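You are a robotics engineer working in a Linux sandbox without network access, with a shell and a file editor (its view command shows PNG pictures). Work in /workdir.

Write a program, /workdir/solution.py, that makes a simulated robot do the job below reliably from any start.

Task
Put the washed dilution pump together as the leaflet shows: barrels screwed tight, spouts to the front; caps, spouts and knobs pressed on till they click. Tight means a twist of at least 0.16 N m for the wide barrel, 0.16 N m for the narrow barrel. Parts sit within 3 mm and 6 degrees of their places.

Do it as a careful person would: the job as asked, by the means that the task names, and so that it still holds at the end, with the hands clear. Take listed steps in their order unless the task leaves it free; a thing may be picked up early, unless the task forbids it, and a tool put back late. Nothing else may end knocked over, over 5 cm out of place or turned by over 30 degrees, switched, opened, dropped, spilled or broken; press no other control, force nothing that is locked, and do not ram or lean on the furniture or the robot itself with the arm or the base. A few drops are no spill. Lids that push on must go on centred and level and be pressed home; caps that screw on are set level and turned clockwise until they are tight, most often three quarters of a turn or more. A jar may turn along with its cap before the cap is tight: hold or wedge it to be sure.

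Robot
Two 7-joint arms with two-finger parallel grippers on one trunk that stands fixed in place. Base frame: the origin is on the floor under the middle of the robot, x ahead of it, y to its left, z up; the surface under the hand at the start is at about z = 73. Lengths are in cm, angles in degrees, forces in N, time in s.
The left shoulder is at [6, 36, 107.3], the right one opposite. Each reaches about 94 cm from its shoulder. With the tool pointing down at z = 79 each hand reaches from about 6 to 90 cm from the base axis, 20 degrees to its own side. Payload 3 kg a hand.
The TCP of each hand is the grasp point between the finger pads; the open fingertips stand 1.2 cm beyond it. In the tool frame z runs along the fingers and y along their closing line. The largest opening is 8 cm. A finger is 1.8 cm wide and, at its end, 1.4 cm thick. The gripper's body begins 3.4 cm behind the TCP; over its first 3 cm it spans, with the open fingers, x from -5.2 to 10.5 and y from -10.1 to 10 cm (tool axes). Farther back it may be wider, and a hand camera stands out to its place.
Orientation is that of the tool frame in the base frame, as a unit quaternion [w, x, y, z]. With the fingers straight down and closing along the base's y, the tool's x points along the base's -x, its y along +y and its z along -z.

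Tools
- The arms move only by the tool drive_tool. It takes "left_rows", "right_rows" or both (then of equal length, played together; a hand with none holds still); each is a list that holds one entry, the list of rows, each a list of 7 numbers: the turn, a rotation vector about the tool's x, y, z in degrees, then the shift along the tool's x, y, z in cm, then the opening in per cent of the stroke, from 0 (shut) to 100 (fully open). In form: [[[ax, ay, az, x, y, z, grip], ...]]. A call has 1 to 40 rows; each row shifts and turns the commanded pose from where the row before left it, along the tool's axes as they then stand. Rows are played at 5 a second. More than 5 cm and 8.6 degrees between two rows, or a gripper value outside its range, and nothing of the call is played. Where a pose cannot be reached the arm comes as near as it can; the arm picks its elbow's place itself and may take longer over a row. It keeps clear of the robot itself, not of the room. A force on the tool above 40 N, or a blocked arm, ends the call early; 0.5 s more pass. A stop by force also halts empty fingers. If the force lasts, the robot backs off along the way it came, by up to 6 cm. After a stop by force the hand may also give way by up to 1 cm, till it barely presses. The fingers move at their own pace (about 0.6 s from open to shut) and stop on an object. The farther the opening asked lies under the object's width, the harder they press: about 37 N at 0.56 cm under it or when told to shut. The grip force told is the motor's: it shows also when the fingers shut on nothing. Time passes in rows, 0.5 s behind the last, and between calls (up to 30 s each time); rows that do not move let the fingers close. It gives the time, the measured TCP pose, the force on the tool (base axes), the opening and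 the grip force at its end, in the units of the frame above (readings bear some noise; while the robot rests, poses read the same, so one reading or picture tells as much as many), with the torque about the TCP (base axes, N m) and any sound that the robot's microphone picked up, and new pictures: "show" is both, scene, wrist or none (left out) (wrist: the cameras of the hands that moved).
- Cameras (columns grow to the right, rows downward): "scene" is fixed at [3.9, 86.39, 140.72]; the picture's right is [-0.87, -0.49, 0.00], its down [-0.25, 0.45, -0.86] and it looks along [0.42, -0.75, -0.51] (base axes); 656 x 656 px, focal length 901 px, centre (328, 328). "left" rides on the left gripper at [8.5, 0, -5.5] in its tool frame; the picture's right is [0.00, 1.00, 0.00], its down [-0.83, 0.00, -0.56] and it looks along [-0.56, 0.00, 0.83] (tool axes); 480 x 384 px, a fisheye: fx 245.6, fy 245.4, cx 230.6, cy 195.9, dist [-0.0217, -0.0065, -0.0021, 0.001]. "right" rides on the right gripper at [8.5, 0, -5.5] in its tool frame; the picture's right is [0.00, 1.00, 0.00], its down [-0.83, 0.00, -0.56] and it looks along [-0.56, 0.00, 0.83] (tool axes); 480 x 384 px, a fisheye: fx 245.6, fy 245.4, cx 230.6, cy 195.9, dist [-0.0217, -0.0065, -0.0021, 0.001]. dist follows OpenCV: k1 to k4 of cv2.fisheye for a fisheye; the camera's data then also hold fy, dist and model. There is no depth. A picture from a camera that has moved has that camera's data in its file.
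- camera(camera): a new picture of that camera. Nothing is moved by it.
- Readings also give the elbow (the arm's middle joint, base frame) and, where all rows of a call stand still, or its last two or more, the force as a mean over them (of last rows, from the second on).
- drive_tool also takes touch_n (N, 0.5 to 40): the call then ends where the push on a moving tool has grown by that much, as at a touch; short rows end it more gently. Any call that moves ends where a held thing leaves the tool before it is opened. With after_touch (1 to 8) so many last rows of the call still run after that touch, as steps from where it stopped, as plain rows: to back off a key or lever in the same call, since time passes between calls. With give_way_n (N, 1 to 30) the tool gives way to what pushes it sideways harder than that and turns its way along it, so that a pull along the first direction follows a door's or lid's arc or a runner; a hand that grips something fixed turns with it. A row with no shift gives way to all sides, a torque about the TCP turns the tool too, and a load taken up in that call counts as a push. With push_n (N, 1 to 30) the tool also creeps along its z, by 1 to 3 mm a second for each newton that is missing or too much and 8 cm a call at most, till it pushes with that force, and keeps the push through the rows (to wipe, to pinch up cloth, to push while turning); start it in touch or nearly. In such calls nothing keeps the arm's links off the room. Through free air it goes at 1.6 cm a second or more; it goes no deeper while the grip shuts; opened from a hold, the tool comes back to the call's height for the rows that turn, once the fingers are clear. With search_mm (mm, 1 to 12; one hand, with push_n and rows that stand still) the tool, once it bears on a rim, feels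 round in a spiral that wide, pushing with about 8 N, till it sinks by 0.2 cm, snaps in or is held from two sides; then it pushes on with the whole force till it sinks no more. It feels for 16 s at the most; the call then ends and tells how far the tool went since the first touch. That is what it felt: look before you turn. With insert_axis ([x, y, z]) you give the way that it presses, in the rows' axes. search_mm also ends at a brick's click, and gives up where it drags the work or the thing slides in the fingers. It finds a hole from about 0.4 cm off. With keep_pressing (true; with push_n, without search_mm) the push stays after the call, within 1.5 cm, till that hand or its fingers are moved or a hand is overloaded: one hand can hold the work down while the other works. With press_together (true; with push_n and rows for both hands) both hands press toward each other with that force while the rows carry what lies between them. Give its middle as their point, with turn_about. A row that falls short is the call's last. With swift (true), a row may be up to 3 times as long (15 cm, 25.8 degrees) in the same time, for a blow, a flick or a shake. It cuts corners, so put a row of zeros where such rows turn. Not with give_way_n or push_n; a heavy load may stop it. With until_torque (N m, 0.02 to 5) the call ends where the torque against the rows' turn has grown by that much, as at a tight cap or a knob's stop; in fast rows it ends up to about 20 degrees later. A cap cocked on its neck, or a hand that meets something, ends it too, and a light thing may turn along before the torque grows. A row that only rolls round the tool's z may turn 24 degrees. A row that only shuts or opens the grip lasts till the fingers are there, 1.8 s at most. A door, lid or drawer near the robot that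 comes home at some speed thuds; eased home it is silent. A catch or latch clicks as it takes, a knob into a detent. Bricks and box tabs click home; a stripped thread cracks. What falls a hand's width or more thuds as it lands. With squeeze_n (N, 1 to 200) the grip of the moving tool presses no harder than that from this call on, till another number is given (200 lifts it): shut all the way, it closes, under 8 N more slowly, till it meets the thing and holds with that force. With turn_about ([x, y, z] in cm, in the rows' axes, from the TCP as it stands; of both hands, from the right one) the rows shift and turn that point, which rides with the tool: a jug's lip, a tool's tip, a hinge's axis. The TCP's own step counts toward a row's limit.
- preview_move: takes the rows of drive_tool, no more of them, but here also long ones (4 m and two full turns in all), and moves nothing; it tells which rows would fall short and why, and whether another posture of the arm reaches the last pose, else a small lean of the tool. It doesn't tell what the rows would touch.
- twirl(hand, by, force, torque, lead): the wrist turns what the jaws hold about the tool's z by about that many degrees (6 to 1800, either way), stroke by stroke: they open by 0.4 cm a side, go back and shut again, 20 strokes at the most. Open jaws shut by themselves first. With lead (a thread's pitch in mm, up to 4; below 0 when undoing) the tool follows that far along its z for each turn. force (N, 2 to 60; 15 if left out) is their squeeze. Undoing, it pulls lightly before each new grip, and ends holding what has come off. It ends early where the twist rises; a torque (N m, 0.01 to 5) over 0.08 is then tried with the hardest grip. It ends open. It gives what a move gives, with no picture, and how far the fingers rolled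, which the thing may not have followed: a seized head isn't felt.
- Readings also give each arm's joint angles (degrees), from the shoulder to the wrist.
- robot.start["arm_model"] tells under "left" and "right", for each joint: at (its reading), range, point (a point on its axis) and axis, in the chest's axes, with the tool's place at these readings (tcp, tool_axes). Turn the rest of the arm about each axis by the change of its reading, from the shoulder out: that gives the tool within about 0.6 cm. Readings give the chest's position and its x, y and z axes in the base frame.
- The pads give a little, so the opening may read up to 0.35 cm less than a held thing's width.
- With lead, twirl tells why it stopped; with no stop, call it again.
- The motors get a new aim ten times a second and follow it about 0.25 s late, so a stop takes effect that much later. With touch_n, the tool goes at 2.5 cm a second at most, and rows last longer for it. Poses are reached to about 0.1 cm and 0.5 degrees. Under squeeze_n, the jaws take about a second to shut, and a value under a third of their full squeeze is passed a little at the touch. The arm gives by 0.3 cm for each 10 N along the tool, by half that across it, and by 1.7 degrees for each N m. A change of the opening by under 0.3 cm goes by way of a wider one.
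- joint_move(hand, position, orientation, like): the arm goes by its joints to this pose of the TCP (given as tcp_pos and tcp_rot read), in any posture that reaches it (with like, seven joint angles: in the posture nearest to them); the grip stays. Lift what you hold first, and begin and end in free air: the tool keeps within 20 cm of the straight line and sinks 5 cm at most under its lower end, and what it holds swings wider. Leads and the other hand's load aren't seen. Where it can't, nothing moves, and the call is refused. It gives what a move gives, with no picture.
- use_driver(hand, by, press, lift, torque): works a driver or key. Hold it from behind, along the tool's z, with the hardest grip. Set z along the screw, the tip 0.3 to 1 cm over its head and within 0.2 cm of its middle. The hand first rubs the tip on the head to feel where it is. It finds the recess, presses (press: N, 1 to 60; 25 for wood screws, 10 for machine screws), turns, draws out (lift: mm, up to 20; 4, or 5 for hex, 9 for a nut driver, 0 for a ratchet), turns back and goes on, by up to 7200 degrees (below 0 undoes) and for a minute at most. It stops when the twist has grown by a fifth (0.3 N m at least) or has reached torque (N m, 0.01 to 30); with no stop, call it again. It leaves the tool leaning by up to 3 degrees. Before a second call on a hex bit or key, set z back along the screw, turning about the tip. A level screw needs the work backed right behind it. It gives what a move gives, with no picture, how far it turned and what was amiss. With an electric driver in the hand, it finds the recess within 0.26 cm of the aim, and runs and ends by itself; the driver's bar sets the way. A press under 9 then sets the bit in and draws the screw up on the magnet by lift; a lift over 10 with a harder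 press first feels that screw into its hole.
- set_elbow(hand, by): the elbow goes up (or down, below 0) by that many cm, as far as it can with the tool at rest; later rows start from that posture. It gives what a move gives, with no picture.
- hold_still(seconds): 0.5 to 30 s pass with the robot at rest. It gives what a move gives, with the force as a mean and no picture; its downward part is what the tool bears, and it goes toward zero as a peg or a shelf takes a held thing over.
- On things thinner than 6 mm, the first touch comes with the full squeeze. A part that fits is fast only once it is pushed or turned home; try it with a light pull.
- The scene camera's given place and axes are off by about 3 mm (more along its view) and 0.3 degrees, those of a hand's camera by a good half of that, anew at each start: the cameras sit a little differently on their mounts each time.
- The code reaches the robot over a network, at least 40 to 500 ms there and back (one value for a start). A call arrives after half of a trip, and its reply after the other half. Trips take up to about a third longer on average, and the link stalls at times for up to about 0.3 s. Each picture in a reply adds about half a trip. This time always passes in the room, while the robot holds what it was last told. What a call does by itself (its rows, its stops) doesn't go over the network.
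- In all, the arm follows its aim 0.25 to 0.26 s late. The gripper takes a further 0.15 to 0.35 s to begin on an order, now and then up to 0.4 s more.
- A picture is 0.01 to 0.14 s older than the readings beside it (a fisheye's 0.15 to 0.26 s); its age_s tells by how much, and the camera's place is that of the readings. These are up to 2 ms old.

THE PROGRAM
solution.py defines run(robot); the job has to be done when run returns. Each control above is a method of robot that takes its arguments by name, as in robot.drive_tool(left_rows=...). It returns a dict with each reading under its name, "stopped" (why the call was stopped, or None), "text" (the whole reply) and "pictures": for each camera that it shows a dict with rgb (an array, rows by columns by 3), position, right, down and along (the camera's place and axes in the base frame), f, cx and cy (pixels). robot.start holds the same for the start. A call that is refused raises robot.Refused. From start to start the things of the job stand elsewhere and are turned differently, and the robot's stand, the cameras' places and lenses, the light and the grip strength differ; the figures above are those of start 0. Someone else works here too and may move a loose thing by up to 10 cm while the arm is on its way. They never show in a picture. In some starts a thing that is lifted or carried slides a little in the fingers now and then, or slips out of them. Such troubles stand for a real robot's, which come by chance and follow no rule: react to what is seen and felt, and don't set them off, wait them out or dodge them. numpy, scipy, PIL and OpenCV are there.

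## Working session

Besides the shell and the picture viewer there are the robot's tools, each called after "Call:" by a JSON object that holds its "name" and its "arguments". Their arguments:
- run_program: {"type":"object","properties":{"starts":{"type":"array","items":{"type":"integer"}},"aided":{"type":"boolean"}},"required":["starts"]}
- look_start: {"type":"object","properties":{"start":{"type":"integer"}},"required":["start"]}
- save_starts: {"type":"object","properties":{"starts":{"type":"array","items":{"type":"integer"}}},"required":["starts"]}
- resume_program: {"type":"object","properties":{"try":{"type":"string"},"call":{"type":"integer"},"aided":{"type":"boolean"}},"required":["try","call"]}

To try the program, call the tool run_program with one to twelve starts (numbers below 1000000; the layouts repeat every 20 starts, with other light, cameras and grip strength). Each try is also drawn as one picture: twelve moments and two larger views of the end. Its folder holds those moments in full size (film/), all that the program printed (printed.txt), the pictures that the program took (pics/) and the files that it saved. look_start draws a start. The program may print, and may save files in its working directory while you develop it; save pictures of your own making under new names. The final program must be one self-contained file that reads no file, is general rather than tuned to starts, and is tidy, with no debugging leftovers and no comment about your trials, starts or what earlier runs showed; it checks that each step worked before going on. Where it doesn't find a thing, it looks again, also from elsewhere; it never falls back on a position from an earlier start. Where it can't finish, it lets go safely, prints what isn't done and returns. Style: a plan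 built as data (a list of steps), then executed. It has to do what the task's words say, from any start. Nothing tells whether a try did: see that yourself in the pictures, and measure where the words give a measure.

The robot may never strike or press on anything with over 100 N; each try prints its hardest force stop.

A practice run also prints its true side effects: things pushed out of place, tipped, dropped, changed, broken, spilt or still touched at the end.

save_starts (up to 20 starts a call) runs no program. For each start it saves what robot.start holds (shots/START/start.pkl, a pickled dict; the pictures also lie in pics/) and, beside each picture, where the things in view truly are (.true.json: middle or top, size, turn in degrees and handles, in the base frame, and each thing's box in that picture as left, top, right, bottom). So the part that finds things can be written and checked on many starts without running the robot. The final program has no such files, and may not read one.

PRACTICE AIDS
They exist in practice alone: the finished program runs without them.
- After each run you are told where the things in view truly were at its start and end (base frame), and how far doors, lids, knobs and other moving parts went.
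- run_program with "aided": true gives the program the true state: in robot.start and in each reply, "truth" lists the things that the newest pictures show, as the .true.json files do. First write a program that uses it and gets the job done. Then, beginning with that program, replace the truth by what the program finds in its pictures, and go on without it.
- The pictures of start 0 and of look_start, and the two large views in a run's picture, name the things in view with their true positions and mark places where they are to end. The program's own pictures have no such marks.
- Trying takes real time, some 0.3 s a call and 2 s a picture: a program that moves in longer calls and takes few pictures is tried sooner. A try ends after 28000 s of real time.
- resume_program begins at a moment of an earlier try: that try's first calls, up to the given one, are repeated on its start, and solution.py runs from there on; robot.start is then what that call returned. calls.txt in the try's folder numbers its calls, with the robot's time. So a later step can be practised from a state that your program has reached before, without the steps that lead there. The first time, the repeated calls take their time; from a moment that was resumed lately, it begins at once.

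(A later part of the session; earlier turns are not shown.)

```bash
cd /workdir; cat src/f_* src/h_*
```

```text
# ----------------------------------------------------------------------------- arms and hands

STROKE = 8.0


class Trouble(Exception):
    """A step did not go as planned."""


class NoWay(Trouble):
    """A hand can't get to where it should."""


class Arm:
    """The arm's own geometry, to judge which tool poses it reaches at ease."""
    EASY = np.array([0.0, 25.0, 0.0, 100.0, 0.0, 55.0, 0.0])

    def __init__(self, model, chest):
        self.at = np.array(model["at"], float)
        self.low, self.high = np.array(model["range"], float).T
        self.points, self.axes = carry(chest, model["point"]), np.array(model["axis"]) @ chest[:3, :3].T
        self.tool = chest @ pose_of(model["tcp"], np.array(model["tool_axes"], float).T)
        self.hand = np.sign(self.axes[0, 2])
        self.mid_yaw = self.yaw(self.tool, 0) + self.hand * (self.at[6] - (self.low[6] + self.high[6]) / 2)

    def yaw(self, tools, middle=None):
        """The tool's turn about its own axis, counted from the arm's direction and within the wrist's range."""
        middle = self.mid_yaw if middle is None else middle
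        upright = swing(tools[..., :3, 2], -Z) @ tools[..., :3, :3]
        return middle + wrap(heading(-upright[..., 0]) - heading(tools[..., :3, 3] - self.points[0]) - middle)

    def tool_at(self, positions, pointing, yaws):
        return pose_of(positions, swing(-Z, pointing) @ turn(Z, yaws + heading(positions - self.points[0])) @ DOWN)

    def forward(self, joints):
        moved, points, axes = np.eye(4) + np.zeros((len(joints), 4, 4)), [], []
        for point, axis, change in zip(self.points, self.axes, (joints - self.at).T):
            points.append(carry(moved, point))
            axes.append(moved[:, :3, :3] @ axis)
            rot = turn(axis, change)
            moved = moved @ pose_of(point - rot @ point, rot)
        return moved @ self.tool, np.stack(points, 1), np.stack(axes, 1)

    def spheres(self, joints):
        """Middles of spheres that hold the arm, with the forearm's bow to one side, and, the last three, the hand."""
        tools, points, axes = self.forward(joints)
        forearm = np.linspace(points[:, 3], points[:, 4], 7, axis=1)
        bow = forearm[:, 4:] + self.hand * np.array([[3.5], [6.0], [7.0]]) * axes[:, 5:6]
        hand = carry(tools, [(0, 0, -27), (0, 0, -19), (0, 5, -7), (0, -5, -7), (5.5, 0, -7)])
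        return np.concatenate([(points[:, 1:2] + points[:, 3:4]) / 2, forearm, bow, hand], 1)

    def posture(self, tools):
        """For each tool pose: how strained the arm is there (over 50: out of reach), and its joint angles."""
        joints = np.tile(self.EASY, (len(tools), 1))
        joints[:, 0] = self.hand * heading(tools[:, :3, 3] - self.points[0])
        joints[:, 6] = (self.low[6] + self.high[6]) / 2 - self.hand * (self.yaw(tools) - self.mid_yaw)
        for settling in np.linspace(1, -0.5, 24).clip(0):
            reached, points, axes = self.forward(joints)
            miss = np.hstack([tools[:, :3, 3] - reached[:, :3, 3],
                              0.4 * turn_vector(tools[:, :3, :3] @ np.swapaxes(reached[:, :3, :3], 1, 2))])
            slope = np.concatenate([np.radians(np.cross(axes, reached[:, None, :3, 3] - points)), 0.4 * axes], 2)
            wish = 0.4 * (joints.clip(self.low + 20, self.high - 20) - joints)
            wish[:, 2] -= 0.15 * settling * joints[:, 2]
            left = miss - np.einsum("nj,njk->nk", settling * wish, slope)
            pull = np.linalg.solve(np.swapaxes(slope, 1, 2) @ slope + 0.002 * np.eye(6), left[..., None])
            step = settling * wish + (slope @ pull)[..., 0]
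            step *= 25 / np.abs(step).max(1, keepdims=True).clip(25)
            joints = (joints + step).clip(self.low + 3, self.high - 3)
        cramped = ramp(np.minimum(joints - self.low, self.high - joints), 25, 3) ** 2
        crooked = ramp(np.abs(joints[:, 2]), 25, 90) + ramp(np.abs(joints[:, 4]), 45, 120) + ramp(joints[:, 5], 15, -10)
        stretched = ramp(joints[:, 3], 55, 30) ** 2
        return 100 * ramp(length(miss), 0.05, 0.3) + 4 * cramped.sum(1) + 2 * crooked + 5 * stretched, joints


class Link:
    """The robot's calls, with the newest readings and the cameras."""

    def __init__(self, robot):
        self.robot, self.reading, self.cameras = robot, dict(robot.start), {}
        self.clicked = False
        chest = pose_of(self.reading["chest position"], np.array(self.reading["chest axes"], float).T)
        self.hands = [Hand(self, side, Arm(self.reading["arm_model"][side], chest)) for side in ("left", "right")]

    def call(self, control, **arguments):
        try:
            reply = getattr(self.robot, control)(**arguments)
        except self.robot.Refused as refusal:
            raise Trouble(f"{control} was refused: {refusal}") from refusal
        self.reading.update({key: value for key, value in reply.items() if value is not None})
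        for sound in re.findall(r"snap|pop", "".join(re.findall(r"heard:.*", reply["text"]))):
            self.clicked = sound == "snap"
        return reply

    def views(self, reply):
        pictures = reply.get("pictures") or {}
        return [View(self.cameras.setdefault(hand.side, Camera(pictures[hand.side])), pictures[hand.side], hand.pose, hand.opening)
                for hand in self.hands if hand.side in pictures]

    def drive(self, paths, rest=2, **options):
        """Moves hands along paths of tool poses, together, and lets them come to rest."""
        count = max(len(path) for path in paths.values()) + rest
        rows = {hand: hand.rows(path, count) for hand, path in paths.items()}
        calls = -(-count // 40)
        for call, chunk in enumerate(np.array_split(np.arange(count), calls), 1):
            given = {key: value for key, value in options.items() if key != "show" or call == calls}
            reply = self.call("drive_tool", **{f"{hand.side}_rows": [rows[hand][chunk].tolist()] for hand in rows}, **given)
            if reply.get("stopped"):
                break
        return reply


class Hand:
    def __init__(self, link, side, arm):
        self.link, self.side, self.arm = link, side, arm
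        self.grip = 100.0

    def read(self, name):
        return np.array(self.link.reading[f"{self.side}_{name}"], float)

    @property
    def pose(self):
        return pose_of(self.read("tcp_pos"), Rotation.from_quat(np.roll(self.read("tcp_rot"), -1)).as_matrix())

    @property
    def opening(self):
        return float(self.read("opening"))

    @property
    def joints(self):
        return self.read("joint angles")

    def rows(self, path, count=0):
        poses = np.concatenate([self.pose[None], path, np.repeat(path[-1:], max(0, count - len(path)), 0)])
        steps = inverse(poses[:-1]) @ poses[1:]
        return np.column_stack([turn_vector(steps[:, :3, :3]), steps[:, :3, 3], np.full(len(steps), self.grip)])

    def line(self, start, end, pitch=4.5, degrees=8.2, eased=True):
        """Tool poses from start to end, turning the way that the wrist's range allows."""
        ends = np.stack([start, end])
        yaws = self.arm.yaw(ends)
        angle = length(turn_vector(start[:3, :3].T @ end[:3, :3]))
        if angle < 15:
            yaws[1] = yaws[0] + wrap(yaws[1] - yaws[0])
        least = max(1, int(length(end[:3, 3] - start[:3, 3]) / pitch), int(angle / degrees))
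        for count in itertools.count(least):
            share = np.linspace(0, 1, count + 1)
            if eased:
                share = share - 0.7 * np.sin(2 * np.pi * share) / (2 * np.pi) * min(1.0, 8 / count)
            poses = self.arm.tool_at(*[np.multiply.outer(1 - share, a) + np.multiply.outer(share, b)
                                       for a, b in (ends[:, :3, 3], ends[:, :3, 2], yaws)])
            steps = inverse(poses[:-1]) @ poses[1:]
            if length(steps[:, :3, 3]).max() <= pitch and length(turn_vector(steps[:, :3, :3])).max() <= degrees:
                return poses[1:]

    def path(self, corners, pitch=4.5):
        """Poses along straight lines through the corners, with a short rest at each."""
        lines = [self.line(a, b, pitch, eased=pitch > 1) for a, b in zip([self.pose, *corners], corners)]
        return np.concatenate([np.concatenate([line, line[-1:]]) for line in lines])[:-1]

    def go(self, *corners, pitch=4.5, **options):
        return self.link.drive({self: self.path(corners, pitch)}, **options)

    def shift(self, by, **options):
        return self.go(shifted(self.pose, by), **options)

    def stay(self, rows=1, **options):
        return self.link.drive({self: self.pose[None]}, rest=rows - 1, **options)

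    def open_to(self, width, **options):
        self.grip = float(np.clip(100 * width / STROKE, 0, 100))
        return self.stay(**options)

    def swing_to(self, target, joints):
        x, y, z, w = Rotation.from_matrix(target[:3, :3]).as_quat().tolist()
        return self.link.call("joint_move", hand=self.side, position=target[:3, 3].tolist(), orientation=[w, x, y, z],
                              like=joints.tolist())

    def feel(self, target, pitch=0.5, touch=4.0, **options):
        """Goes slowly to the target, or till it touches something."""
        return self.go(target, pitch=pitch, touch_n=touch, **options)

    def push_down(self, force, rows=6, **options):
        return self.stay(rows, push_n=force, insert_axis=(-self.pose[2, :3]).tolist(), **options)

    def off(self, target):
        return length(target[:3, 3] - self.pose[:3, 3])

    def settle(self, target, within=0.12, tries=2):
        """Trims the tool's place, by its readings, till it is at the target."""
        for _ in range(tries):
            if self.off(target) < within or self.feel(target, 0.25).get("stopped"):
                break

    def picture(self):
        return self.link.views(self.link.call("camera", camera=self.side))[0]


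# ----------------------------------------------------------------------------- choosing grips, views and ways

LENS, GAZE = np.array([8.5, 0, -5.5]), unit([-0.56, 0, 0.83])
LINK_RADIUS = 6.5
SIDE_LIMIT = 56.0           # arms and hands stay this near to the robot's middle line
TRAVEL_ROOM = 2.5
END_ROOM = 1.1              # a swing may begin and end with this little room
BACK_OFF = 2.0              # the fingers come and go along their own length for this far


def backed(tool, by=BACK_OFF):
    return tool @ pose_of(np.multiply.outer(by, -Z))


@dataclass(eq=False)
class Hold:
    """A hand's hold on a part: the tool's pose and opening for taking it, and the part's pose in the tool frame."""
    hand: Hand
    part: Part
    grip: Grip
    tool: np.ndarray
    gape: float
    inside: np.ndarray
    cost: float


class Planner:
    def __init__(self, world, hands):
        self.world, self.hands = world, hands
        self.parks = {hand: pose_of((39, -45 * hand.arm.hand, 114), turn(Z, -90 * hand.arm.hand) @ DOWN) for hand in hands}
        self.parked = {hand: hand.arm.posture(self.parks[hand][None])[1] for hand in hands}
        self.barred = {hand: [] for hand in hands}      # places to which the hand has failed to get

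    def other(self, hand):
        return self.hands[1 - self.hands.index(hand)]

    def is_parked(self, hand):
        return hand.off(self.parks[hand]) < 3

    def stray(self, hand, tools):
        """The cost of reaching over to the other arm's side, or to where this hand has failed to get."""
        cost = 0.25 * (hand.arm.hand * tools[:, 1, 3] - 6).clip(0)
        return cost + sum(12 * (length(tools[:, :2, 3] - place[:2]) < 6) for place in self.barred[hand])

    def hand_room(self, tools, opening, points):
        """Free room round the fingers and round the rest of the hand."""
        over_floor = HAND.lowest(tools) - self.world.floor(tools[:, :3, 3], 10)
        return (fingers_shape(round(opening, 1)).gaps(tools, points, TRAVEL_ROOM + 0.1),
                np.minimum(HAND.gaps(tools, points, TRAVEL_ROOM + 0.1), over_floor))

    def arm_room(self, hand, joints, points):
        """Free room between the arm and the things, the table, the sides and the other arm at rest."""
        mine, other = hand.arm.spheres(joints), self.other(hand)
        beside = cKDTree(other.arm.spheres(self.parked[other])[0]).query(mine)[0] - LINK_RADIUS
        within = np.minimum(SIDE_LIMIT - np.abs(mine[..., 1]), beside).min(1)
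        things = cKDTree(points).query(mine[:, :-3], distance_upper_bound=15)[0]
        return np.minimum(within, np.minimum(things, mine[:, :-3, 2] - self.world.table).min(1)) - LINK_RADIUS

    def rate(self, hands, tools, opening, points):
        """For each hand, the cost of each tool pose: infinite if it is out of reach or too near to something."""
        costs = {hand: np.full(len(tools), np.inf) for hand in hands}
        if not len(tools):
            return costs
        fingers, body = self.hand_room(tools, opening, points)
        slack = np.minimum(fingers / 0.8, body / 2.5)
        free = np.flatnonzero(slack > 0.15)
        for hand in hands if len(free) else ():
            strain, joints = hand.arm.posture(tools[free])
            least = np.minimum(slack[free], self.arm_room(hand, joints, points) / 5).clip(None, 1)
            cost = strain + 10 * (1 - least) ** 2 + self.stray(hand, tools[free])
            costs[hand][free] = np.where((least > 0.15) & (strain < 50), cost, np.inf)
        return costs

    def cheapest(self, costs, tools, opening, points, own, width):
        """The index of the cheapest tool pose that the hand can leave both with the part and without it."""
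        rises = np.outer((0.7, 1.5, 2.5, 4, 6, 8, 11), Z)
        for index in np.argsort(costs)[:40]:
            if np.isfinite(costs[index]):
                back = backed(tools[index], np.linspace(0.3, 1, 3) * BACK_OFF)
                empty = self.hand_room(np.concatenate([back, shifted(back[-1], rises)]), opening, np.concatenate([points, own[index]]))
                fingers, body = np.hstack([empty, self.hand_room(shifted(tools[index], rises), width, points)])
                if fingers.min() > 0.1 and body.min() > 0.25:
                    return index
        return None

    def holds(self, part, bold=0, without=()):
        """The best way for each hand to take the part with each of its grips.

        Bold also tries other pinches, the rim of the pads, and wide open fingers of which one sweeps the part in."""
        kind, points = part.kind, self.world.obstacles([part, *without], bold)
        own = carry(part.pose, kind.shape.skin)
        slides = (0, 0.45, -0.45) if bold and kind is not BAR_KIND else (0,)
        sweeps = (0, 1, -1) if bold and np.ptp(own[:, 2]) < 0.97 * np.ptp(own[:, 0]) + 0.3 and kind.shape.reach < 3 else (0,)
        choices = kind.grips + (pinches(kind.shape, part.pose) if bold and tilt_of(part.pose) > 30 else [])
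        found = []
        for grip, sweep in itertools.product(choices, sweeps):
            gape = round(WIDEST if sweep else grip.opening, 1)
            aside = pose_of(sweep * (WIDEST - grip.opening) / 2 * Y)
            spins, slid = grid(grip.spins or kind.spins, slides).T
            spun = part.pose @ pose_of(rot=turn(Z, spins))
            tools = spun @ grip.tool @ pose_of(np.outer(slid, X))
            if tilt_of(tools).max() < 128:
                continue
            spare = np.minimum(self.world.over_floor(fingers_shape(gape), tools @ aside),
                               fingers_shape(gape).lowest(tools @ aside) - own[:, 2].min() + 0.1)
            tools = shifted(tools, np.outer((0.12 - spare).clip(0), Z))
            inside = inverse(tools) @ spun
            x, y, z = np.moveaxis(carry(inside, grip.line), -1, 0)
            bite = np.minimum(0.9 - np.abs(x), 0.95 - np.abs(z - 0.2)).max(1)
            roll = np.abs(tools[:, 2, 1])
            fit = (tilt_of(tools) > 128) & (bite > 0.15) & (np.abs(y).max(1) < 0.25)
            fit &= roll < (0.15 if sweep else 0.43 if grip.width > 0.6 else 1)
            for miss in part.misses:
                fit &= (length(tools[:, :3, 3] - miss[:3, 3]) > 1.5) | (length(turn_vector(tools[:, :3, :3] @ miss[:3, :3].T)) > 25)
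            if fit.any():
                fit[fit] = (fingers_shape(round(grip.width, 1)).gaps(tools[fit], own, 1) > -0.15) & (HAND.gaps(tools[fit], own, 1) > 0.25)
            extra = (grip.cost + 8 * (0.6 - bite).clip(0) + 8 * roll + (180 - tilt_of(tools)) / 30 + 3 * abs(sweep))[fit]
            tools, inside = tools[fit] @ aside, inside[fit]
            for hand, costs in self.rate(self.hands, tools, gape, points).items():
                best = self.cheapest(costs + extra, tools, gape, points, [own] * len(tools), grip.width)
                if best is not None:
                    cost = costs[best] + extra[best] + 2 * self.is_parked(hand)
                    found.append(Hold(hand, part, grip, tools[best], gape, inside[best], cost))
        return sorted(found, key=lambda hold: hold.cost)

    def placing(self, hold, goals, extra):
        """The cost and the part's pose of the best goal at which the hand can let go of it."""
        points, opening = self.world.obstacles([hold.part]), hold.grip.opening
        tools = goals @ inverse(hold.inside)
        fit = (tilt_of(tools) > 70) & (self.world.over_floor(fingers_shape(round(opening, 1)), tools) > 0.1)
        costs = self.rate([hold.hand], tools[fit], opening, points)[hold.hand] + extra[fit]
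        best = self.cheapest(costs, tools[fit], opening, points, carry(goals[fit], hold.part.kind.shape.skin), hold.grip.width)
        return (np.inf, None) if best is None else (costs[best], goals[fit][best])

    def seats(self, step):
        """The part's poses at the end of its way in, with what each costs."""
        lifts, spins = grid(np.arange(0, step.play + 0.01, 0.3), step.spins or step.kind.spins).T
        poses = shifted(self.world.base @ step.entered @ pose_of(rot=turn(Z, spins)), np.outer(lifts, Z))
        return poses, 3 * lifts + 0.1 * np.abs(spins) * bool(step.spins)

    def stands(self, kind, pose):
        """Poses on the bare table for a part that was found so: to come to rest more upright or, failing that, just in the open."""
        (places, room), tilt = self.world.free_spots(), tilt_of(pose)
        awkward = 1.5 * (14 - room).clip(0) + 0.15 * length(places - pose[:3, 3]) + 0.15 * length(places - (50, 8, TABLE))
        awkward += 0.6 * np.maximum(40 - places[:, 0], places[:, 0] - 70).clip(0) + 0.5 * (np.abs(places[:, 1]) - 28).clip(0)
        awkward += 30 * (length(places[:, :2] - pose[:2, 3]) < 6)
        spots = distinct([(-awkward[k], pose_of(places[k])) for k in np.argsort(awkward)[:150] if room[k] > kind.shape.reach + 2], 8)[:3]
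        rots = [(turn(Z, yaw), 0.0) for yaw in range(0, 360, 30) if kind is not SPOUT_KIND]
        across = 90 if abs(wrap(heading(pose[:3, 2]) - 90)) > 45 else 270
        for rot in turn(Z, np.arange(0, 360, 30)) @ pose[:3, :3]:
            rots.append((rot, 45 + 0.1 * abs(wrap(heading(rot[:, 2]) - across)) * (30 < tilt < 150)))
        for lean in range(8, 181, 8) if kind.spins == ROUND and tilt > 30 else ():
            rest = kind.topples_to(lean + 8)
            if rest < tilt - 20:
                rots += [(turn(Z, yaw) @ turn(Y, side * lean), rest / 6 + abs(lean - rest) / 6)
                         for side in (1, -1) for yaw in range(0, 360, 30)]
        goals = [(kind.resting(rot, spot[:3, 3] + lift * Z), cost + 5 * lift - 0.3 * worth)
                 for worth, spot in spots for rot, cost in rots for lift in (0, 0.5)]
        return np.array([goal for goal, _ in goals]).reshape(-1, 4, 4), np.array([cost for _, cost in goals])

    def pairing(self, holds, goals, extra, enough=np.inf):
        """The hold that is best for both taking the part and letting it go at one of the goals."""
        best = enough, None
        for hold in holds:
            if hold.cost < best[0]:
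                best = min(best, (hold.cost + self.placing(hold, goals, extra)[0], hold), key=lambda item: item[0])
        return best

    def choose(self, part, aims):
        """A hold on the part and the aim that it serves best. An aim is a step, or None for standing it somewhere better."""
        for bold in range(4):
            holds, best = self.holds(part, bold), (np.inf, None, None)
            for aim, toll in zip(aims, (0, 14, 14)):
                if best[0] > toll + 4:
                    goals = self.seats(aim) if aim else self.stands(part.kind, part.pose)
                    cost, hold = self.pairing(holds, *goals, best[0] - toll)
                    best = (cost + toll, hold, aim) if hold else best
            if best[1]:
                break
        return best[1:]

    def blocker(self, part):
        """A loose part that is in the hand's or the arm's way to this one, and can itself be taken."""
        def distance(other):
            return length(other.middle - part.middle) - 2.2 * other.kind.shape.height

        near = sorted((other for other in self.world.parts if other.pose is not None and other is not part and not other.fitted
                       and other.kind is not SPOUT_KIND and distance(other) < 12), key=distance)
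        if not near or not self.holds(part, 1, near):
            return None
        for count in (1, 2, len(near)):
            for without in itertools.combinations(near[:5] if count < 3 else near, count):
                if self.holds(part, 1, without):
                    movable = next((other for other in without if self.choose(other, [None])[0]), None)
                    if movable:
                        return movable
        return None

    def viewpoint(self, hands, target, distance, earlier=(), without=(), side=None):
        """A hand and a tool pose from which its camera has the target in clear view, from a given side or a new one."""
        yaw, pitch, away = grid(np.arange(0, 360, 30), (-15, 0, 17, 34), distance * np.array([1, 1.25, 1.6, 2])).T
        rots = turn(Z, yaw) @ DOWN @ turn(Y, pitch)
        tools = pose_of(target - (rots @ (LENS + np.outer(away, GAZE))[..., None])[..., 0], rots)
        eyes, everything = carry(tools, LENS), self.world.obstacles()
        sight = target + np.linspace(0.12, 0.8, 16)[:, None, None] * (eyes - target)
        hidden = cKDTree(self.world.obstacles(without)).query(sight, distance_upper_bound=2)[0].min(0)
        extra = 8 * (away / distance - 1) + 8 * ramp(hidden, 1.6, 0.6)
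        extra += np.abs(pitch - 5) / 8 if side is None else (angle_between(eyes - target, side) - angle_between(eyes - target, side).min()) / 2
        for view in earlier:
            extra += 12 * ramp(angle_between(eyes - target, view.eye - target), 45, 10)
        extra[np.minimum(*self.hand_room(tools, STROKE, everything)) < TRAVEL_ROOM] = np.inf
        found = []
        for hand in hands:
            strain, joints = hand.arm.posture(tools)
            room = self.arm_room(hand, joints, everything)
            costs = extra + strain + self.stray(hand, tools) + 5 * ramp(room, 5, 2) + 100 * (room < 2)
            costs += np.abs(joints - hand.joints).max(1) / 60 + 3 * self.is_parked(hand)
            found.append((costs.min(), hand, tools[costs.argmin()]))
        cost, hand, tool = min(found, key=lambda item: item[0])
        if cost > 60:
            raise Trouble("there is no place to look from")
        return hand, tool

    def travel_room(self, tools, opening, points, hold):
        room = np.minimum(*self.hand_room(tools, opening, points))
        if hold:
            shape, poses = hold.part.kind.shape, tools @ hold.inside
            over_floor = shape.lowest(poses) - self.world.floor(tools[:, :3, 3], 5)
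            room = np.minimum(room, np.minimum(shape.gaps(poses, points, TRAVEL_ROOM + 0.1), over_floor))
        return room

    def crossing(self, hand, target, hold):
        """The lowest clear swing from over the hand to over the target: its tool poses, its last joints, and how far
        down from there the way is open."""
        points, opening = self.world.obstacles(), max(hand.opening, hand.grip * STROKE / 100)
        rises = np.array([0, 1.5, 3, 4.5, 6, 8, 10, 13, 16, 20, 25, 30])
        tops, overs = (shifted(pose, np.outer(rises, Z)) for pose in (hand.pose, target))
        (_, starts), (strain, goals) = hand.arm.posture(tops), hand.arm.posture(overs)
        starts = starts - starts[0] + hand.joints
        first_room, last_room = (self.travel_room(poses, opening, points, hold) for poses in (tops, overs))
        pairs = itertools.product(np.flatnonzero(first_room > END_ROOM), np.flatnonzero((last_room > END_ROOM) & (strain < 50)))
        best = -np.inf, None
        for a, b in sorted(pairs, key=lambda pair: rises[pair[0]] + rises[pair[1]]):
            extent = length(tops[a, :3, 3] - overs[b, :3, 3]) + np.abs(goals[b] - starts[a]).max() / 5
            share = (1 - np.cos(np.linspace(0, np.pi, 4 + int(extent / 2)))) / 2
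            joints = starts[a] + np.outer(share, goals[b] - starts[a])
            way = hand.arm.forward(joints)[0]
            way[:, :3, 3] += np.outer(1 - share, (tops[a] - way[0])[:3, 3]) + np.outer(share, (overs[b] - way[-1])[:3, 3])
            wanted = np.minimum(END_ROOM - 0.1 + 0.2 * extent * np.minimum(share, 1 - share), TRAVEL_ROOM - 0.3)
            arm_room = self.arm_room(hand, joints, points)
            spare = min((self.travel_room(way, opening, points, hold) / wanted).min() - 1, (arm_room.min() - min(1.0, arm_room[0] - 0.5)) / 3)
            if spare > best[0]:
                low = overs[min([b, *np.flatnonzero(last_room > TRAVEL_ROOM)])]
                best = spare, ([tops[a], *way[2:-2:2], overs[b]], goals[b], low)
            if spare >= 0:
                break
        if best[0] < -0.5:
            raise NoWay("there is no clear way there")
        return best[1]
```

```bash
cd /workdir; cat src/i_* src/j_*
```

```text
# ----------------------------------------------------------------------------- doing the work

# For each look over the table: the cameras' x, the left one's y, the right one's y, the hands' turn and their lean.
SURVEY = ((34, 38, -8, 0, 15), (34, 14, -32, 0, 15), (56, 14, -32, 0, 15),
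          (56, 38, -8, 0, 15), (78, 38, -8, 170, 25), (78, 14, -32, 170, 25))
SURVEY_HEIGHT = 105.0
TIGHT = 0.25                # N m, with a margin over what counts as tight
THREAD = 3.0                # mm a turn
ATTEMPTS = 12


class Fitter:
    """Carries out the steps of the plan, one hand at a time."""

    def __init__(self, robot, plan):
        self.link = Link(robot)
        self.hands = self.link.hands
        self.world = World(plan)
        self.planner = Planner(self.world, self.hands)
        self.hold, self.overview, self.surveys = None, [], 0

    # ---- getting about

    def check(self, hand, reply, target=None):
        """Raises if the move lost the part, was stopped or fell short."""
        hold = self.hold
        if hold and hold.hand is hand and hand.opening < min(0.6 * hold.grip.width, hold.grip.width - 0.2):
            self.let_go()
            fall = self.world.over_floor(hold.part.kind.shape, hold.part.pose)
            self.world.put(hold.part, shifted(hold.part.pose, -fall * Z))
            hold.part.dropped, hold.part.misses = True, []
            self.withdraw(hand, 5)
            raise Trouble(f"the {hold.part.kind.name} slipped from the fingers")
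        if target is not None and hand.off(target) > 1.0:
            self.planner.barred[hand].append(target[:3, 3])
            raise Trouble(f"the {hand.side} hand did not get there: {reply.get('stopped')}")

    def cross(self, hand, target):
        """Goes up, over and down."""
        way, joints, low = self.planner.crossing(hand, target, self.hold if self.hold and self.hold.hand is hand else None)
        if hand.off(way[0]) > 0.5:
            self.check(hand, hand.go(way[0], pitch=3.0, rest=0))
        try:
            reply = hand.swing_to(way[-1], joints)
        except Trouble:
            reply = hand.go(*way[1:], pitch=3.0)
        self.check(hand, reply, way[-1])
        if hand.off(low) > 1.0:
            self.check(hand, hand.go(low, pitch=3.0, rest=1), low)
        if hand.off(target) > 1.0:
            self.check(hand, hand.feel(target), target)

    def move(self, hand, target):
        """Goes to the target directly or, if that way is shut, by way of the open space before the shoulder."""
        try:
            self.cross(hand, target)
        except NoWay:
            self.cross(hand, pose_of((50, -18 * hand.arm.hand, 100), DOWN))
            self.cross(hand, target)

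    def park(self, hand):
        if not self.planner.is_parked(hand):
            self.move(hand, self.planner.parks[hand])

    def travel(self, hand, target):
        self.park(self.planner.other(hand))
        self.move(hand, target)

    def rise(self, hand, height):
        self.check(hand, hand.shift(height * Z, pitch=0.7))

    def withdraw(self, hand, height=1.0, **options):
        """Draws the open fingers back along their length, and goes up."""
        back = backed(hand.pose)
        path = [hand.line(hand.pose, back, 0.7, eased=False), hand.line(back, shifted(back, height * Z), 1.2)]
        return self.link.drive({hand: np.concatenate(path)}, **options)

    # ---- looking

    def snap(self, hand):
        return self.link.views(hand.stay(show="wrist"))[0]

    def look(self, hands, target, distance, earlier=(), **options):
        hand, tool = self.planner.viewpoint(hands, target, distance, earlier, **options)
        self.travel(hand, tool)
        return self.snap(hand)

    def survey(self):
        """Looks over the whole table with both hands, from other places each time, and finds what is on it."""
        left, right = self.hands
        self.link.drive({hand: hand.path([shifted(hand.pose, max(0.1, SURVEY_HEIGHT - hand.pose[2, 3]) * Z)]) for hand in self.hands}, rest=0)
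        offset = 5 * bearing(150 * self.surveys) * (self.surveys > 0)
        self.overview, self.surveys = [], self.surveys + 1
        for x, left_y, right_y, yaw, lean in SURVEY:
            paths = {}
            for hand, y, side in ((left, left_y, -1), (right, right_y, 1)):
                rot = turn(Z, side * yaw) @ DOWN @ turn(Y, lean)
                paths[hand] = hand.path([pose_of((*((x, y, 0) + offset - rot @ LENS)[:2], SURVEY_HEIGHT), rot)])
            self.overview += self.link.views(self.link.drive(paths, show="wrist"))
        self.world.survey(self.overview)

    def park_both(self):
        for hand in sorted(self.hands, key=lambda hand: hand.arm.hand * hand.pose[1, 3]):
            self.park(hand)

    def study_base(self, hands, count):
        """Takes close views of the base, for its place and for the cameras' mounts."""
        views = []
        for hand in hands:
            own = []
            for _ in range(count):
                own.append(self.look([hand], carry(self.world.base, 5 * Z), 21, own))
            views += own
        return views

    def locate(self, part):
        """Looks closely at the place where the part was last seen, and round it."""
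        views, guess, end = [], part.pose, None
        for distance in (28, 26, 22, 20, 20) if part.dropped else (21, 19, 26, 20):
            views = views[-1:] + [self.look(self.hands, part.last_seen, distance, views, without=[part], side=end)]
            if len(views) > 1 and any(self.world.recognise(part, views, span, guess) for span in (4, 18 if part.dropped else 13)):
                guess = part.pose
                end = part.unseen_end(views) if end is None else None
                if end is None and (max(length(view.eye - part.middle) for view in views) < 27 or distance <= 20):
                    break
        if part.pose is None:
            self.world.mirages.append((part.kind, part.last_seen))
            part.last_seen = None
            raise Trouble(f"the {part.kind.name} is not where it was")
        part.dropped = False
        return views

    def seek(self, part):
        """Picks the next likeliest place of a lost part: from the last look over the table, or from a new one."""
        part.searches += 1
        if not part.dropped and part.searches % 3:
            self.world.assign([part.kind], Sheet(*WORK_AREA), self.overview, 0.05 if part.kind.is_ball else 0.2)
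        if part.last_seen is None:
            part.dropped = False
            self.park_both()
            self.survey()
            self.park_both()
        if part.last_seen is None:
            self.world.mirages = []
            raise Trouble(f"the {part.kind.name} is nowhere to be seen")

    def has_slid(self, view):
        """Whether the view shows that the held part has slid down or swung in the fingers; if so, notes how it sits now."""
        hold, shape = self.hold, self.hold.part.kind.shape
        before, axes, pivot = view.tool @ hold.inside, view.tool[:3, :3], view.tool[:3, 3]
        slid = [shifted(turned(before, turn(axes[:, 1], angle), pivot), -drop * Z)
                for angle in (range(-24, 25, 4) if shape.reach > 3.5 else [0]) for drop in (0, 0.4, 0.8)]
        shifts = grid((-0.15, 0, 0.15), [0], np.linspace(-0.2, 0.2, 5)) @ axes.T
        poses = [fit(shape, pose, [view], (0.15, 0.03, 0.15, 0.7, 3, 0.7), axes, (3, 2, 1.5, 1.5), pivot=pivot)
                 for pose in [before] + [pose for _, pose in scan(shape, slid, shifts, [view])[:3]]]
        scores = [match(shape, pose, [view]) for pose in poses]
        pose = poses[np.argmax(scores)]
        if max(scores) < max(scores[0] + 0.18, 0.38) or length(carry(pose, shape.hull) - carry(before, shape.hull)).max() < 0.35:
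            return False
        hold.inside = inverse(view.tool) @ pose
        return True

    # ---- taking and putting

    def hover(self, hold):
        """Brings the open hand over the part and gives the view from there."""
        hand, back = hold.hand, backed(hold.tool)
        top = carry(hold.part.pose, hold.part.kind.shape.hull)[:, 2].max()
        hand.grip = 100 * hold.gape / STROKE
        self.travel(hand, shifted(back, max(0, top + TRAVEL_ROOM + 0.2 - fingers_shape(STROKE).lowest(back)) * Z))
        return self.link.views(hand.stay(2, show="wrist"))[0]

    def grasp(self, hold, tool):
        hand = hold.hand
        if not hand.go(backed(tool), tool, pitch=0.5, touch_n=4).get("stopped"):
            hand.settle(tool)
        if hand.off(tool) < 0.5:
            hand.open_to(0)
        if hand.off(tool) > 0.5 or not -0.45 < hand.opening - hold.grip.width < 0.3:
            hand.open_to(hold.gape)
            self.withdraw(hand)
            raise Trouble(f"the fingers did not get the {hold.part.kind.name}")
        hold.inside = shifted(hold.inside, (tool[:3, 3] - hand.pose[:3, 3]) @ tool[:3, :3] * (1, 0, 1))
        self.hold, hold.part.pose = hold, None

    def take(self, hold, views):
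        part, shape = hold.part, hold.part.kind.shape
        part.misses.append(hold.tool)
        view = self.hover(hold)
        pose = fit(shape, part.pose, views + [view], (0.3, 0.3, 0.3, 3, 3, 3), windows=(4, 3, 2, 1.5))
        if part.kind.proof(pose, [view]) < 0.15:
            part.misses.pop()
            raise Trouble(f"the {part.kind.name} has been moved")
        self.grasp(hold, shifted(hold.tool, (carry(pose, shape.middle) - part.middle) * (1, 1, 0)))
        self.rise(hold.hand, 3)

    def let_go(self):
        hold, self.hold = self.hold, None
        hold.hand.open_to(hold.grip.opening, rows=2)
        self.world.put(hold.part, hold.hand.pose @ hold.inside)

    def approach(self, goals_of, headroom):
        """Brings the held part over the best of some goals, checks it there by eye, and gives the tool's pose at the goal."""
        hold = self.hold
        for _ in range(3):
            _, goal = self.planner.placing(hold, *goals_of())
            if goal is None:
                break
            self.travel(hold.hand, shifted(goal, (headroom(goal) + TRAVEL_ROOM + 0.3) * Z) @ inverse(hold.inside))
            view = self.snap(hold.hand)
            self.check(hold.hand, {})
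            if not self.has_slid(view):
                return goal, view
        raise Trouble(f"the {hold.part.kind.name} can't be put there as it is held")

    def stand_down(self, or_back=False):
        """Puts the held part on a free spot of the table, as upright as the hold allows, or back where it was."""
        hold = self.hold
        origin = hold.tool @ hold.inside
        goals, costs = self.planner.stands(hold.part.kind, origin)
        if or_back:
            goals, costs = np.concatenate([goals, origin[None]]), np.append(costs, 10)
        goal, _ = self.approach(lambda: (goals, costs), lambda goal: 0)
        self.check(hold.hand, hold.hand.feel(shifted(goal, -0.15 * Z) @ inverse(hold.inside), pitch=0.3, touch=3))
        self.leave()

    def leave(self):
        """Lets go of a part that is to be taken again."""
        hold = self.hold
        self.let_go()
        hold.part.misses = []
        self.withdraw(hold.hand, 2)

    def sink(self, step, tool):
        """Lowers the part into its place, feeling for the way in wherever it is held up. Tells whether it is in."""
        hand = self.hold.hand
        above = shifted(tool, max(0, step.mouth + 0.4 - step.entry) * Z)
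        if not hand.feel(above).get("stopped"):
            hand.settle(above)
        for _ in range(4):
            deepest = shifted(hand.pose, (tool[2, 3] - step.overtravel - hand.pose[2, 3]) * Z)
            reply = hand.feel(deepest, pitch=0.3, touch=3)
            self.check(hand, reply)
            left = hand.pose[2, 3] - tool[2, 3]
            if self.link.clicked or left < 0.45 and step.finish != "screw":
                return True
            self.check(hand, hand.push_down(8, rows=3, search_mm=4))
            sunk = left - (hand.pose[2, 3] - tool[2, 3])
            if left - sunk < 0.45 or sunk < 0.15:
                return self.link.clicked or -0.45 - step.play < left - sunk < 0.45
        return False

    def press(self, hand):
        """Presses the held part on till it clicks."""
        for force in (12, 20, 30):
            if not self.link.clicked:
                self.check(hand, hand.push_down(force))
        return self.link.clicked

    def insert(self, step):
        hand = self.hold.hand
        for _ in range(3):
            base = self.world.base
            goal, view = self.approach(lambda: self.planner.seats(step), lambda goal: max(0, step.mouth - step.entry))
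            if not self.world.follow_base([view]):
                self.refind_base(hand)
                continue
            tool = self.world.base @ inverse(base) @ goal @ inverse(self.hold.inside)
            self.link.clicked = False
            if self.sink(step, tool) and (step.finish != "click" or self.press(hand)):
                return
            self.rise(hand, max(0, tool[2, 3] + step.mouth - step.entry - hand.pose[2, 3]) + 1)
        raise Trouble(f"the {step.kind.name} would not go in")

    def refind_base(self, hand):
        views = []
        for _ in range(3):
            views.append(self.look([hand], carry(self.world.base, 5 * Z), 34, views))
        if not self.world.follow_base(views):
            self.world.find_base(views)

    def screw(self, step):
        hold, hand = self.hold, self.hold.hand
        barrel = self.world.base @ step.entered
        along = inverse(hand.pose) @ barrel
        if length(along[:2, 3]) > 0.2 or tilt_of(along) < 178:
            self.let_go()
            hold.part.pose = barrel
            upright = [h for h in self.planner.holds(hold.part) if h.hand is hand and tilt_of(h.inside) > 179 and h.inside[2, 3] > 5]
            if not upright:
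                raise Trouble(f"the {step.kind.name} can't be gripped from above")
            self.withdraw(hand)
            self.hover(upright[0])
            self.grasp(upright[0], upright[0].tool)
        hand.push_down(5, rows=3)
        self.hold, hold.part.pose, rolled = None, barrel, 0.0
        for _ in range(2):
            reply = self.link.call("twirl", hand=hand.side, by=1300, force=30, torque=TIGHT, lead=THREAD)
            rolled += float(reply.get("fingers rolled") or 0)
            hand.grip = 100 * hand.opening / STROKE
            if "rose to the torque" in reply["text"]:
                if rolled > 700:
                    return
                self.link.call("twirl", hand=hand.side, by=-rolled - 90, force=30, lead=-THREAD)
                hand.open_to(hold.grip.opening)
                break
        raise Trouble(f"the {step.kind.name} did not come tight")

    def inspect(self, step, hand):
        """Draws back from the part and checks by eye that it sits in its place; if in doubt, from elsewhere too."""
        views = self.link.views(self.withdraw(hand, 5, show="wrist"))
        self.world.follow_base(views)
        if not step.kind.is_ball and self.world.seated(step, views[0]):
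            return True
        views = []
        for _ in range(2):
            views.append(self.look([hand], carry(self.world.base @ step.home, 2 * Z), 19, views, side=Z if step.kind.is_ball else None))
            self.world.follow_base(views[-1:])
            if self.world.seated(step, views[-1]):
                return True
        return False

    # ---- one step

    def make_room(self, part):
        other = self.planner.blocker(part)
        if other is None:
            part.misses = []
            raise Trouble(f"there is no room to take the {part.kind.name}")
        views = self.locate(other)
        hold, _ = self.planner.choose(other, [None])
        if hold:
            self.take(hold, views)
            self.stand_down()

    def attempt(self, step, part):
        """Brings the part into its place, or at least nearer to that. Tells whether it is there."""
        if part.last_seen is None:
            self.seek(part)
        views = self.locate(part)
        if step.finish == "rest" and self.world.is_home(step, part):
            return True
        hold, aim = self.planner.choose(part, [step, *step.halts, None])
        if hold is None:
            self.make_room(part)
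            return False
        self.take(hold, views)
        if aim is None:
            self.stand_down()
            return False
        self.insert(aim)
        if aim is not step:
            self.leave()
            return False
        if step.finish == "screw":
            self.screw(step)
        else:
            self.let_go()
        if not self.inspect(step, hold.hand):
            raise Trouble(f"the {part.kind.name} does not sit in its place")
        return True

    def free_hand(self):
        """Puts down what is held: in a good place if there is a way to one, else gently on what lies below."""
        try:
            if self.hold:
                self.stand_down(or_back=True)
        except Trouble as trouble:
            print(f"  {trouble}")
        if self.hold:
            hand, self.hold.part.dropped = self.hold.hand, True
            hand.feel(shifted(hand.pose, (self.world.table - hand.pose[2, 3]) * Z), touch=3)
            self.leave()

    def carry_out(self, step):
        for _ in range(ATTEMPTS):
            loose = [part for part in self.world.parts if part.kind is step.kind and not part.fitted]
            part = min(loose, key=lambda part: (part.last_seen is None, len(part.misses)))
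            try:
                if self.attempt(step, part):
                    part.pose, part.fitted = self.world.base @ step.home, True
                    return True
            except Trouble as trouble:
                print(f"  {trouble}")
                self.free_hand()
        return False

    def prepare(self):
        for last in (False, False, True):
            try:
                self.survey()
                break
            except Trouble:
                if last:
                    raise
        self.park_both()
        self.world.calibrate(self.overview + self.study_base(self.hands[::-1], 3))


# ----------------------------------------------------------------------------- the plan

@dataclass(frozen=True)
class Step:
    """One part's way into the pump. Heights are those of its foot over the table."""
    kind: Kind
    place: tuple            # x and y in the base's frame
    mouth: float            # where it first meets the pump
    entry: float            # how far down the hand takes it
    seat: float             # where it ends
    finish: str = "rest"    # rest, screw or click
    play: float = 0.0       # how much higher it may be let go
    yaw: float = 0.0
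    clearness: float = 0.3  # how well a picture must bear out that it is in place
    spins: tuple = ()       # the turns at which it may go in, if not those of its kind

    @property
    def entered(self):
        return pose_of((*self.place, self.entry), turn(Z, self.yaw))

    @property
    def home(self):
        return pose_of((*self.place, self.seat), turn(Z, self.yaw))

    @property
    def overtravel(self):
        return 0.0 if self.play else 0.35

    @property
    def halts(self):
        """A spout can't stand by itself; to be gripped anew, it is stood loosely in its hole at any turn."""
        loosely = replace(self, entry=self.entry + 0.4, finish="rest", play=0.01, spins=tuple(range(-105, 106, 15)))
        return [loosely] if self.kind is SPOUT_KIND else []


WIDE, NARROW = (1.7, 4.5), (1.7, -4.5)

PLAN = [
    Step(LARGE_BALL, WIDE, mouth=6.2, entry=6.0, seat=3.0, play=0.9),
    Step(SMALL_BALL, NARROW, mouth=6.2, entry=6.3, seat=3.6, play=0.9),
    Step(BLUE_CAGE, WIDE, mouth=6.2, entry=5.0, seat=5.0, play=0.6),
    Step(ORANGE_CAGE, NARROW, mouth=6.2, entry=5.0, seat=5.0, play=0.6),
    Step(WIDE_BARREL, WIDE, mouth=7.7, entry=5.9, seat=5.0, finish="screw"),
    Step(NARROW_BARREL, NARROW, mouth=7.7, entry=5.9, seat=5.0, finish="screw"),
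    Step(WIDE_PLUNGER, WIDE, mouth=13.5, entry=7.8, seat=7.7, play=1.2, clearness=0.1),
    Step(NARROW_PLUNGER, NARROW, mouth=13.5, entry=7.8, seat=7.7, play=1.2, clearness=0.1),
    Step(BLUE_CAP, WIDE, mouth=17.05, entry=12.7, seat=12.7, finish="click"),
    Step(ORANGE_CAP, NARROW, mouth=17.05, entry=12.7, seat=12.7, finish="click"),
    Step(SPOUT_KIND, (-3.7, 4.5), mouth=5.0, entry=3.85, seat=3.85, finish="click", yaw=180),
    Step(SPOUT_KIND, (-3.7, -4.5), mouth=5.0, entry=3.85, seat=3.85, finish="click", yaw=180),
    Step(BAR_KIND, (1.7, 0.0), mouth=17.05, entry=15.2, seat=15.2, yaw=90),
    Step(KNOB_KIND, WIDE, mouth=17.05, entry=16.0, seat=16.0, finish="click"),
    Step(KNOB_KIND, NARROW, mouth=17.05, entry=16.0, seat=16.0, finish="click"),
]


def run(robot):
    fitter, left = Fitter(robot, PLAN), list(PLAN)
    try:
        fitter.prepare()
        while left and fitter.carry_out(left[0]):
            print(f"{left.pop(0).kind.name}: in place")
        fitter.park_both()
    except Trouble as trouble:
        print(trouble)
    print("not done: " + ", ".join(step.kind.name for step in left) if left else "the pump is put together")
```

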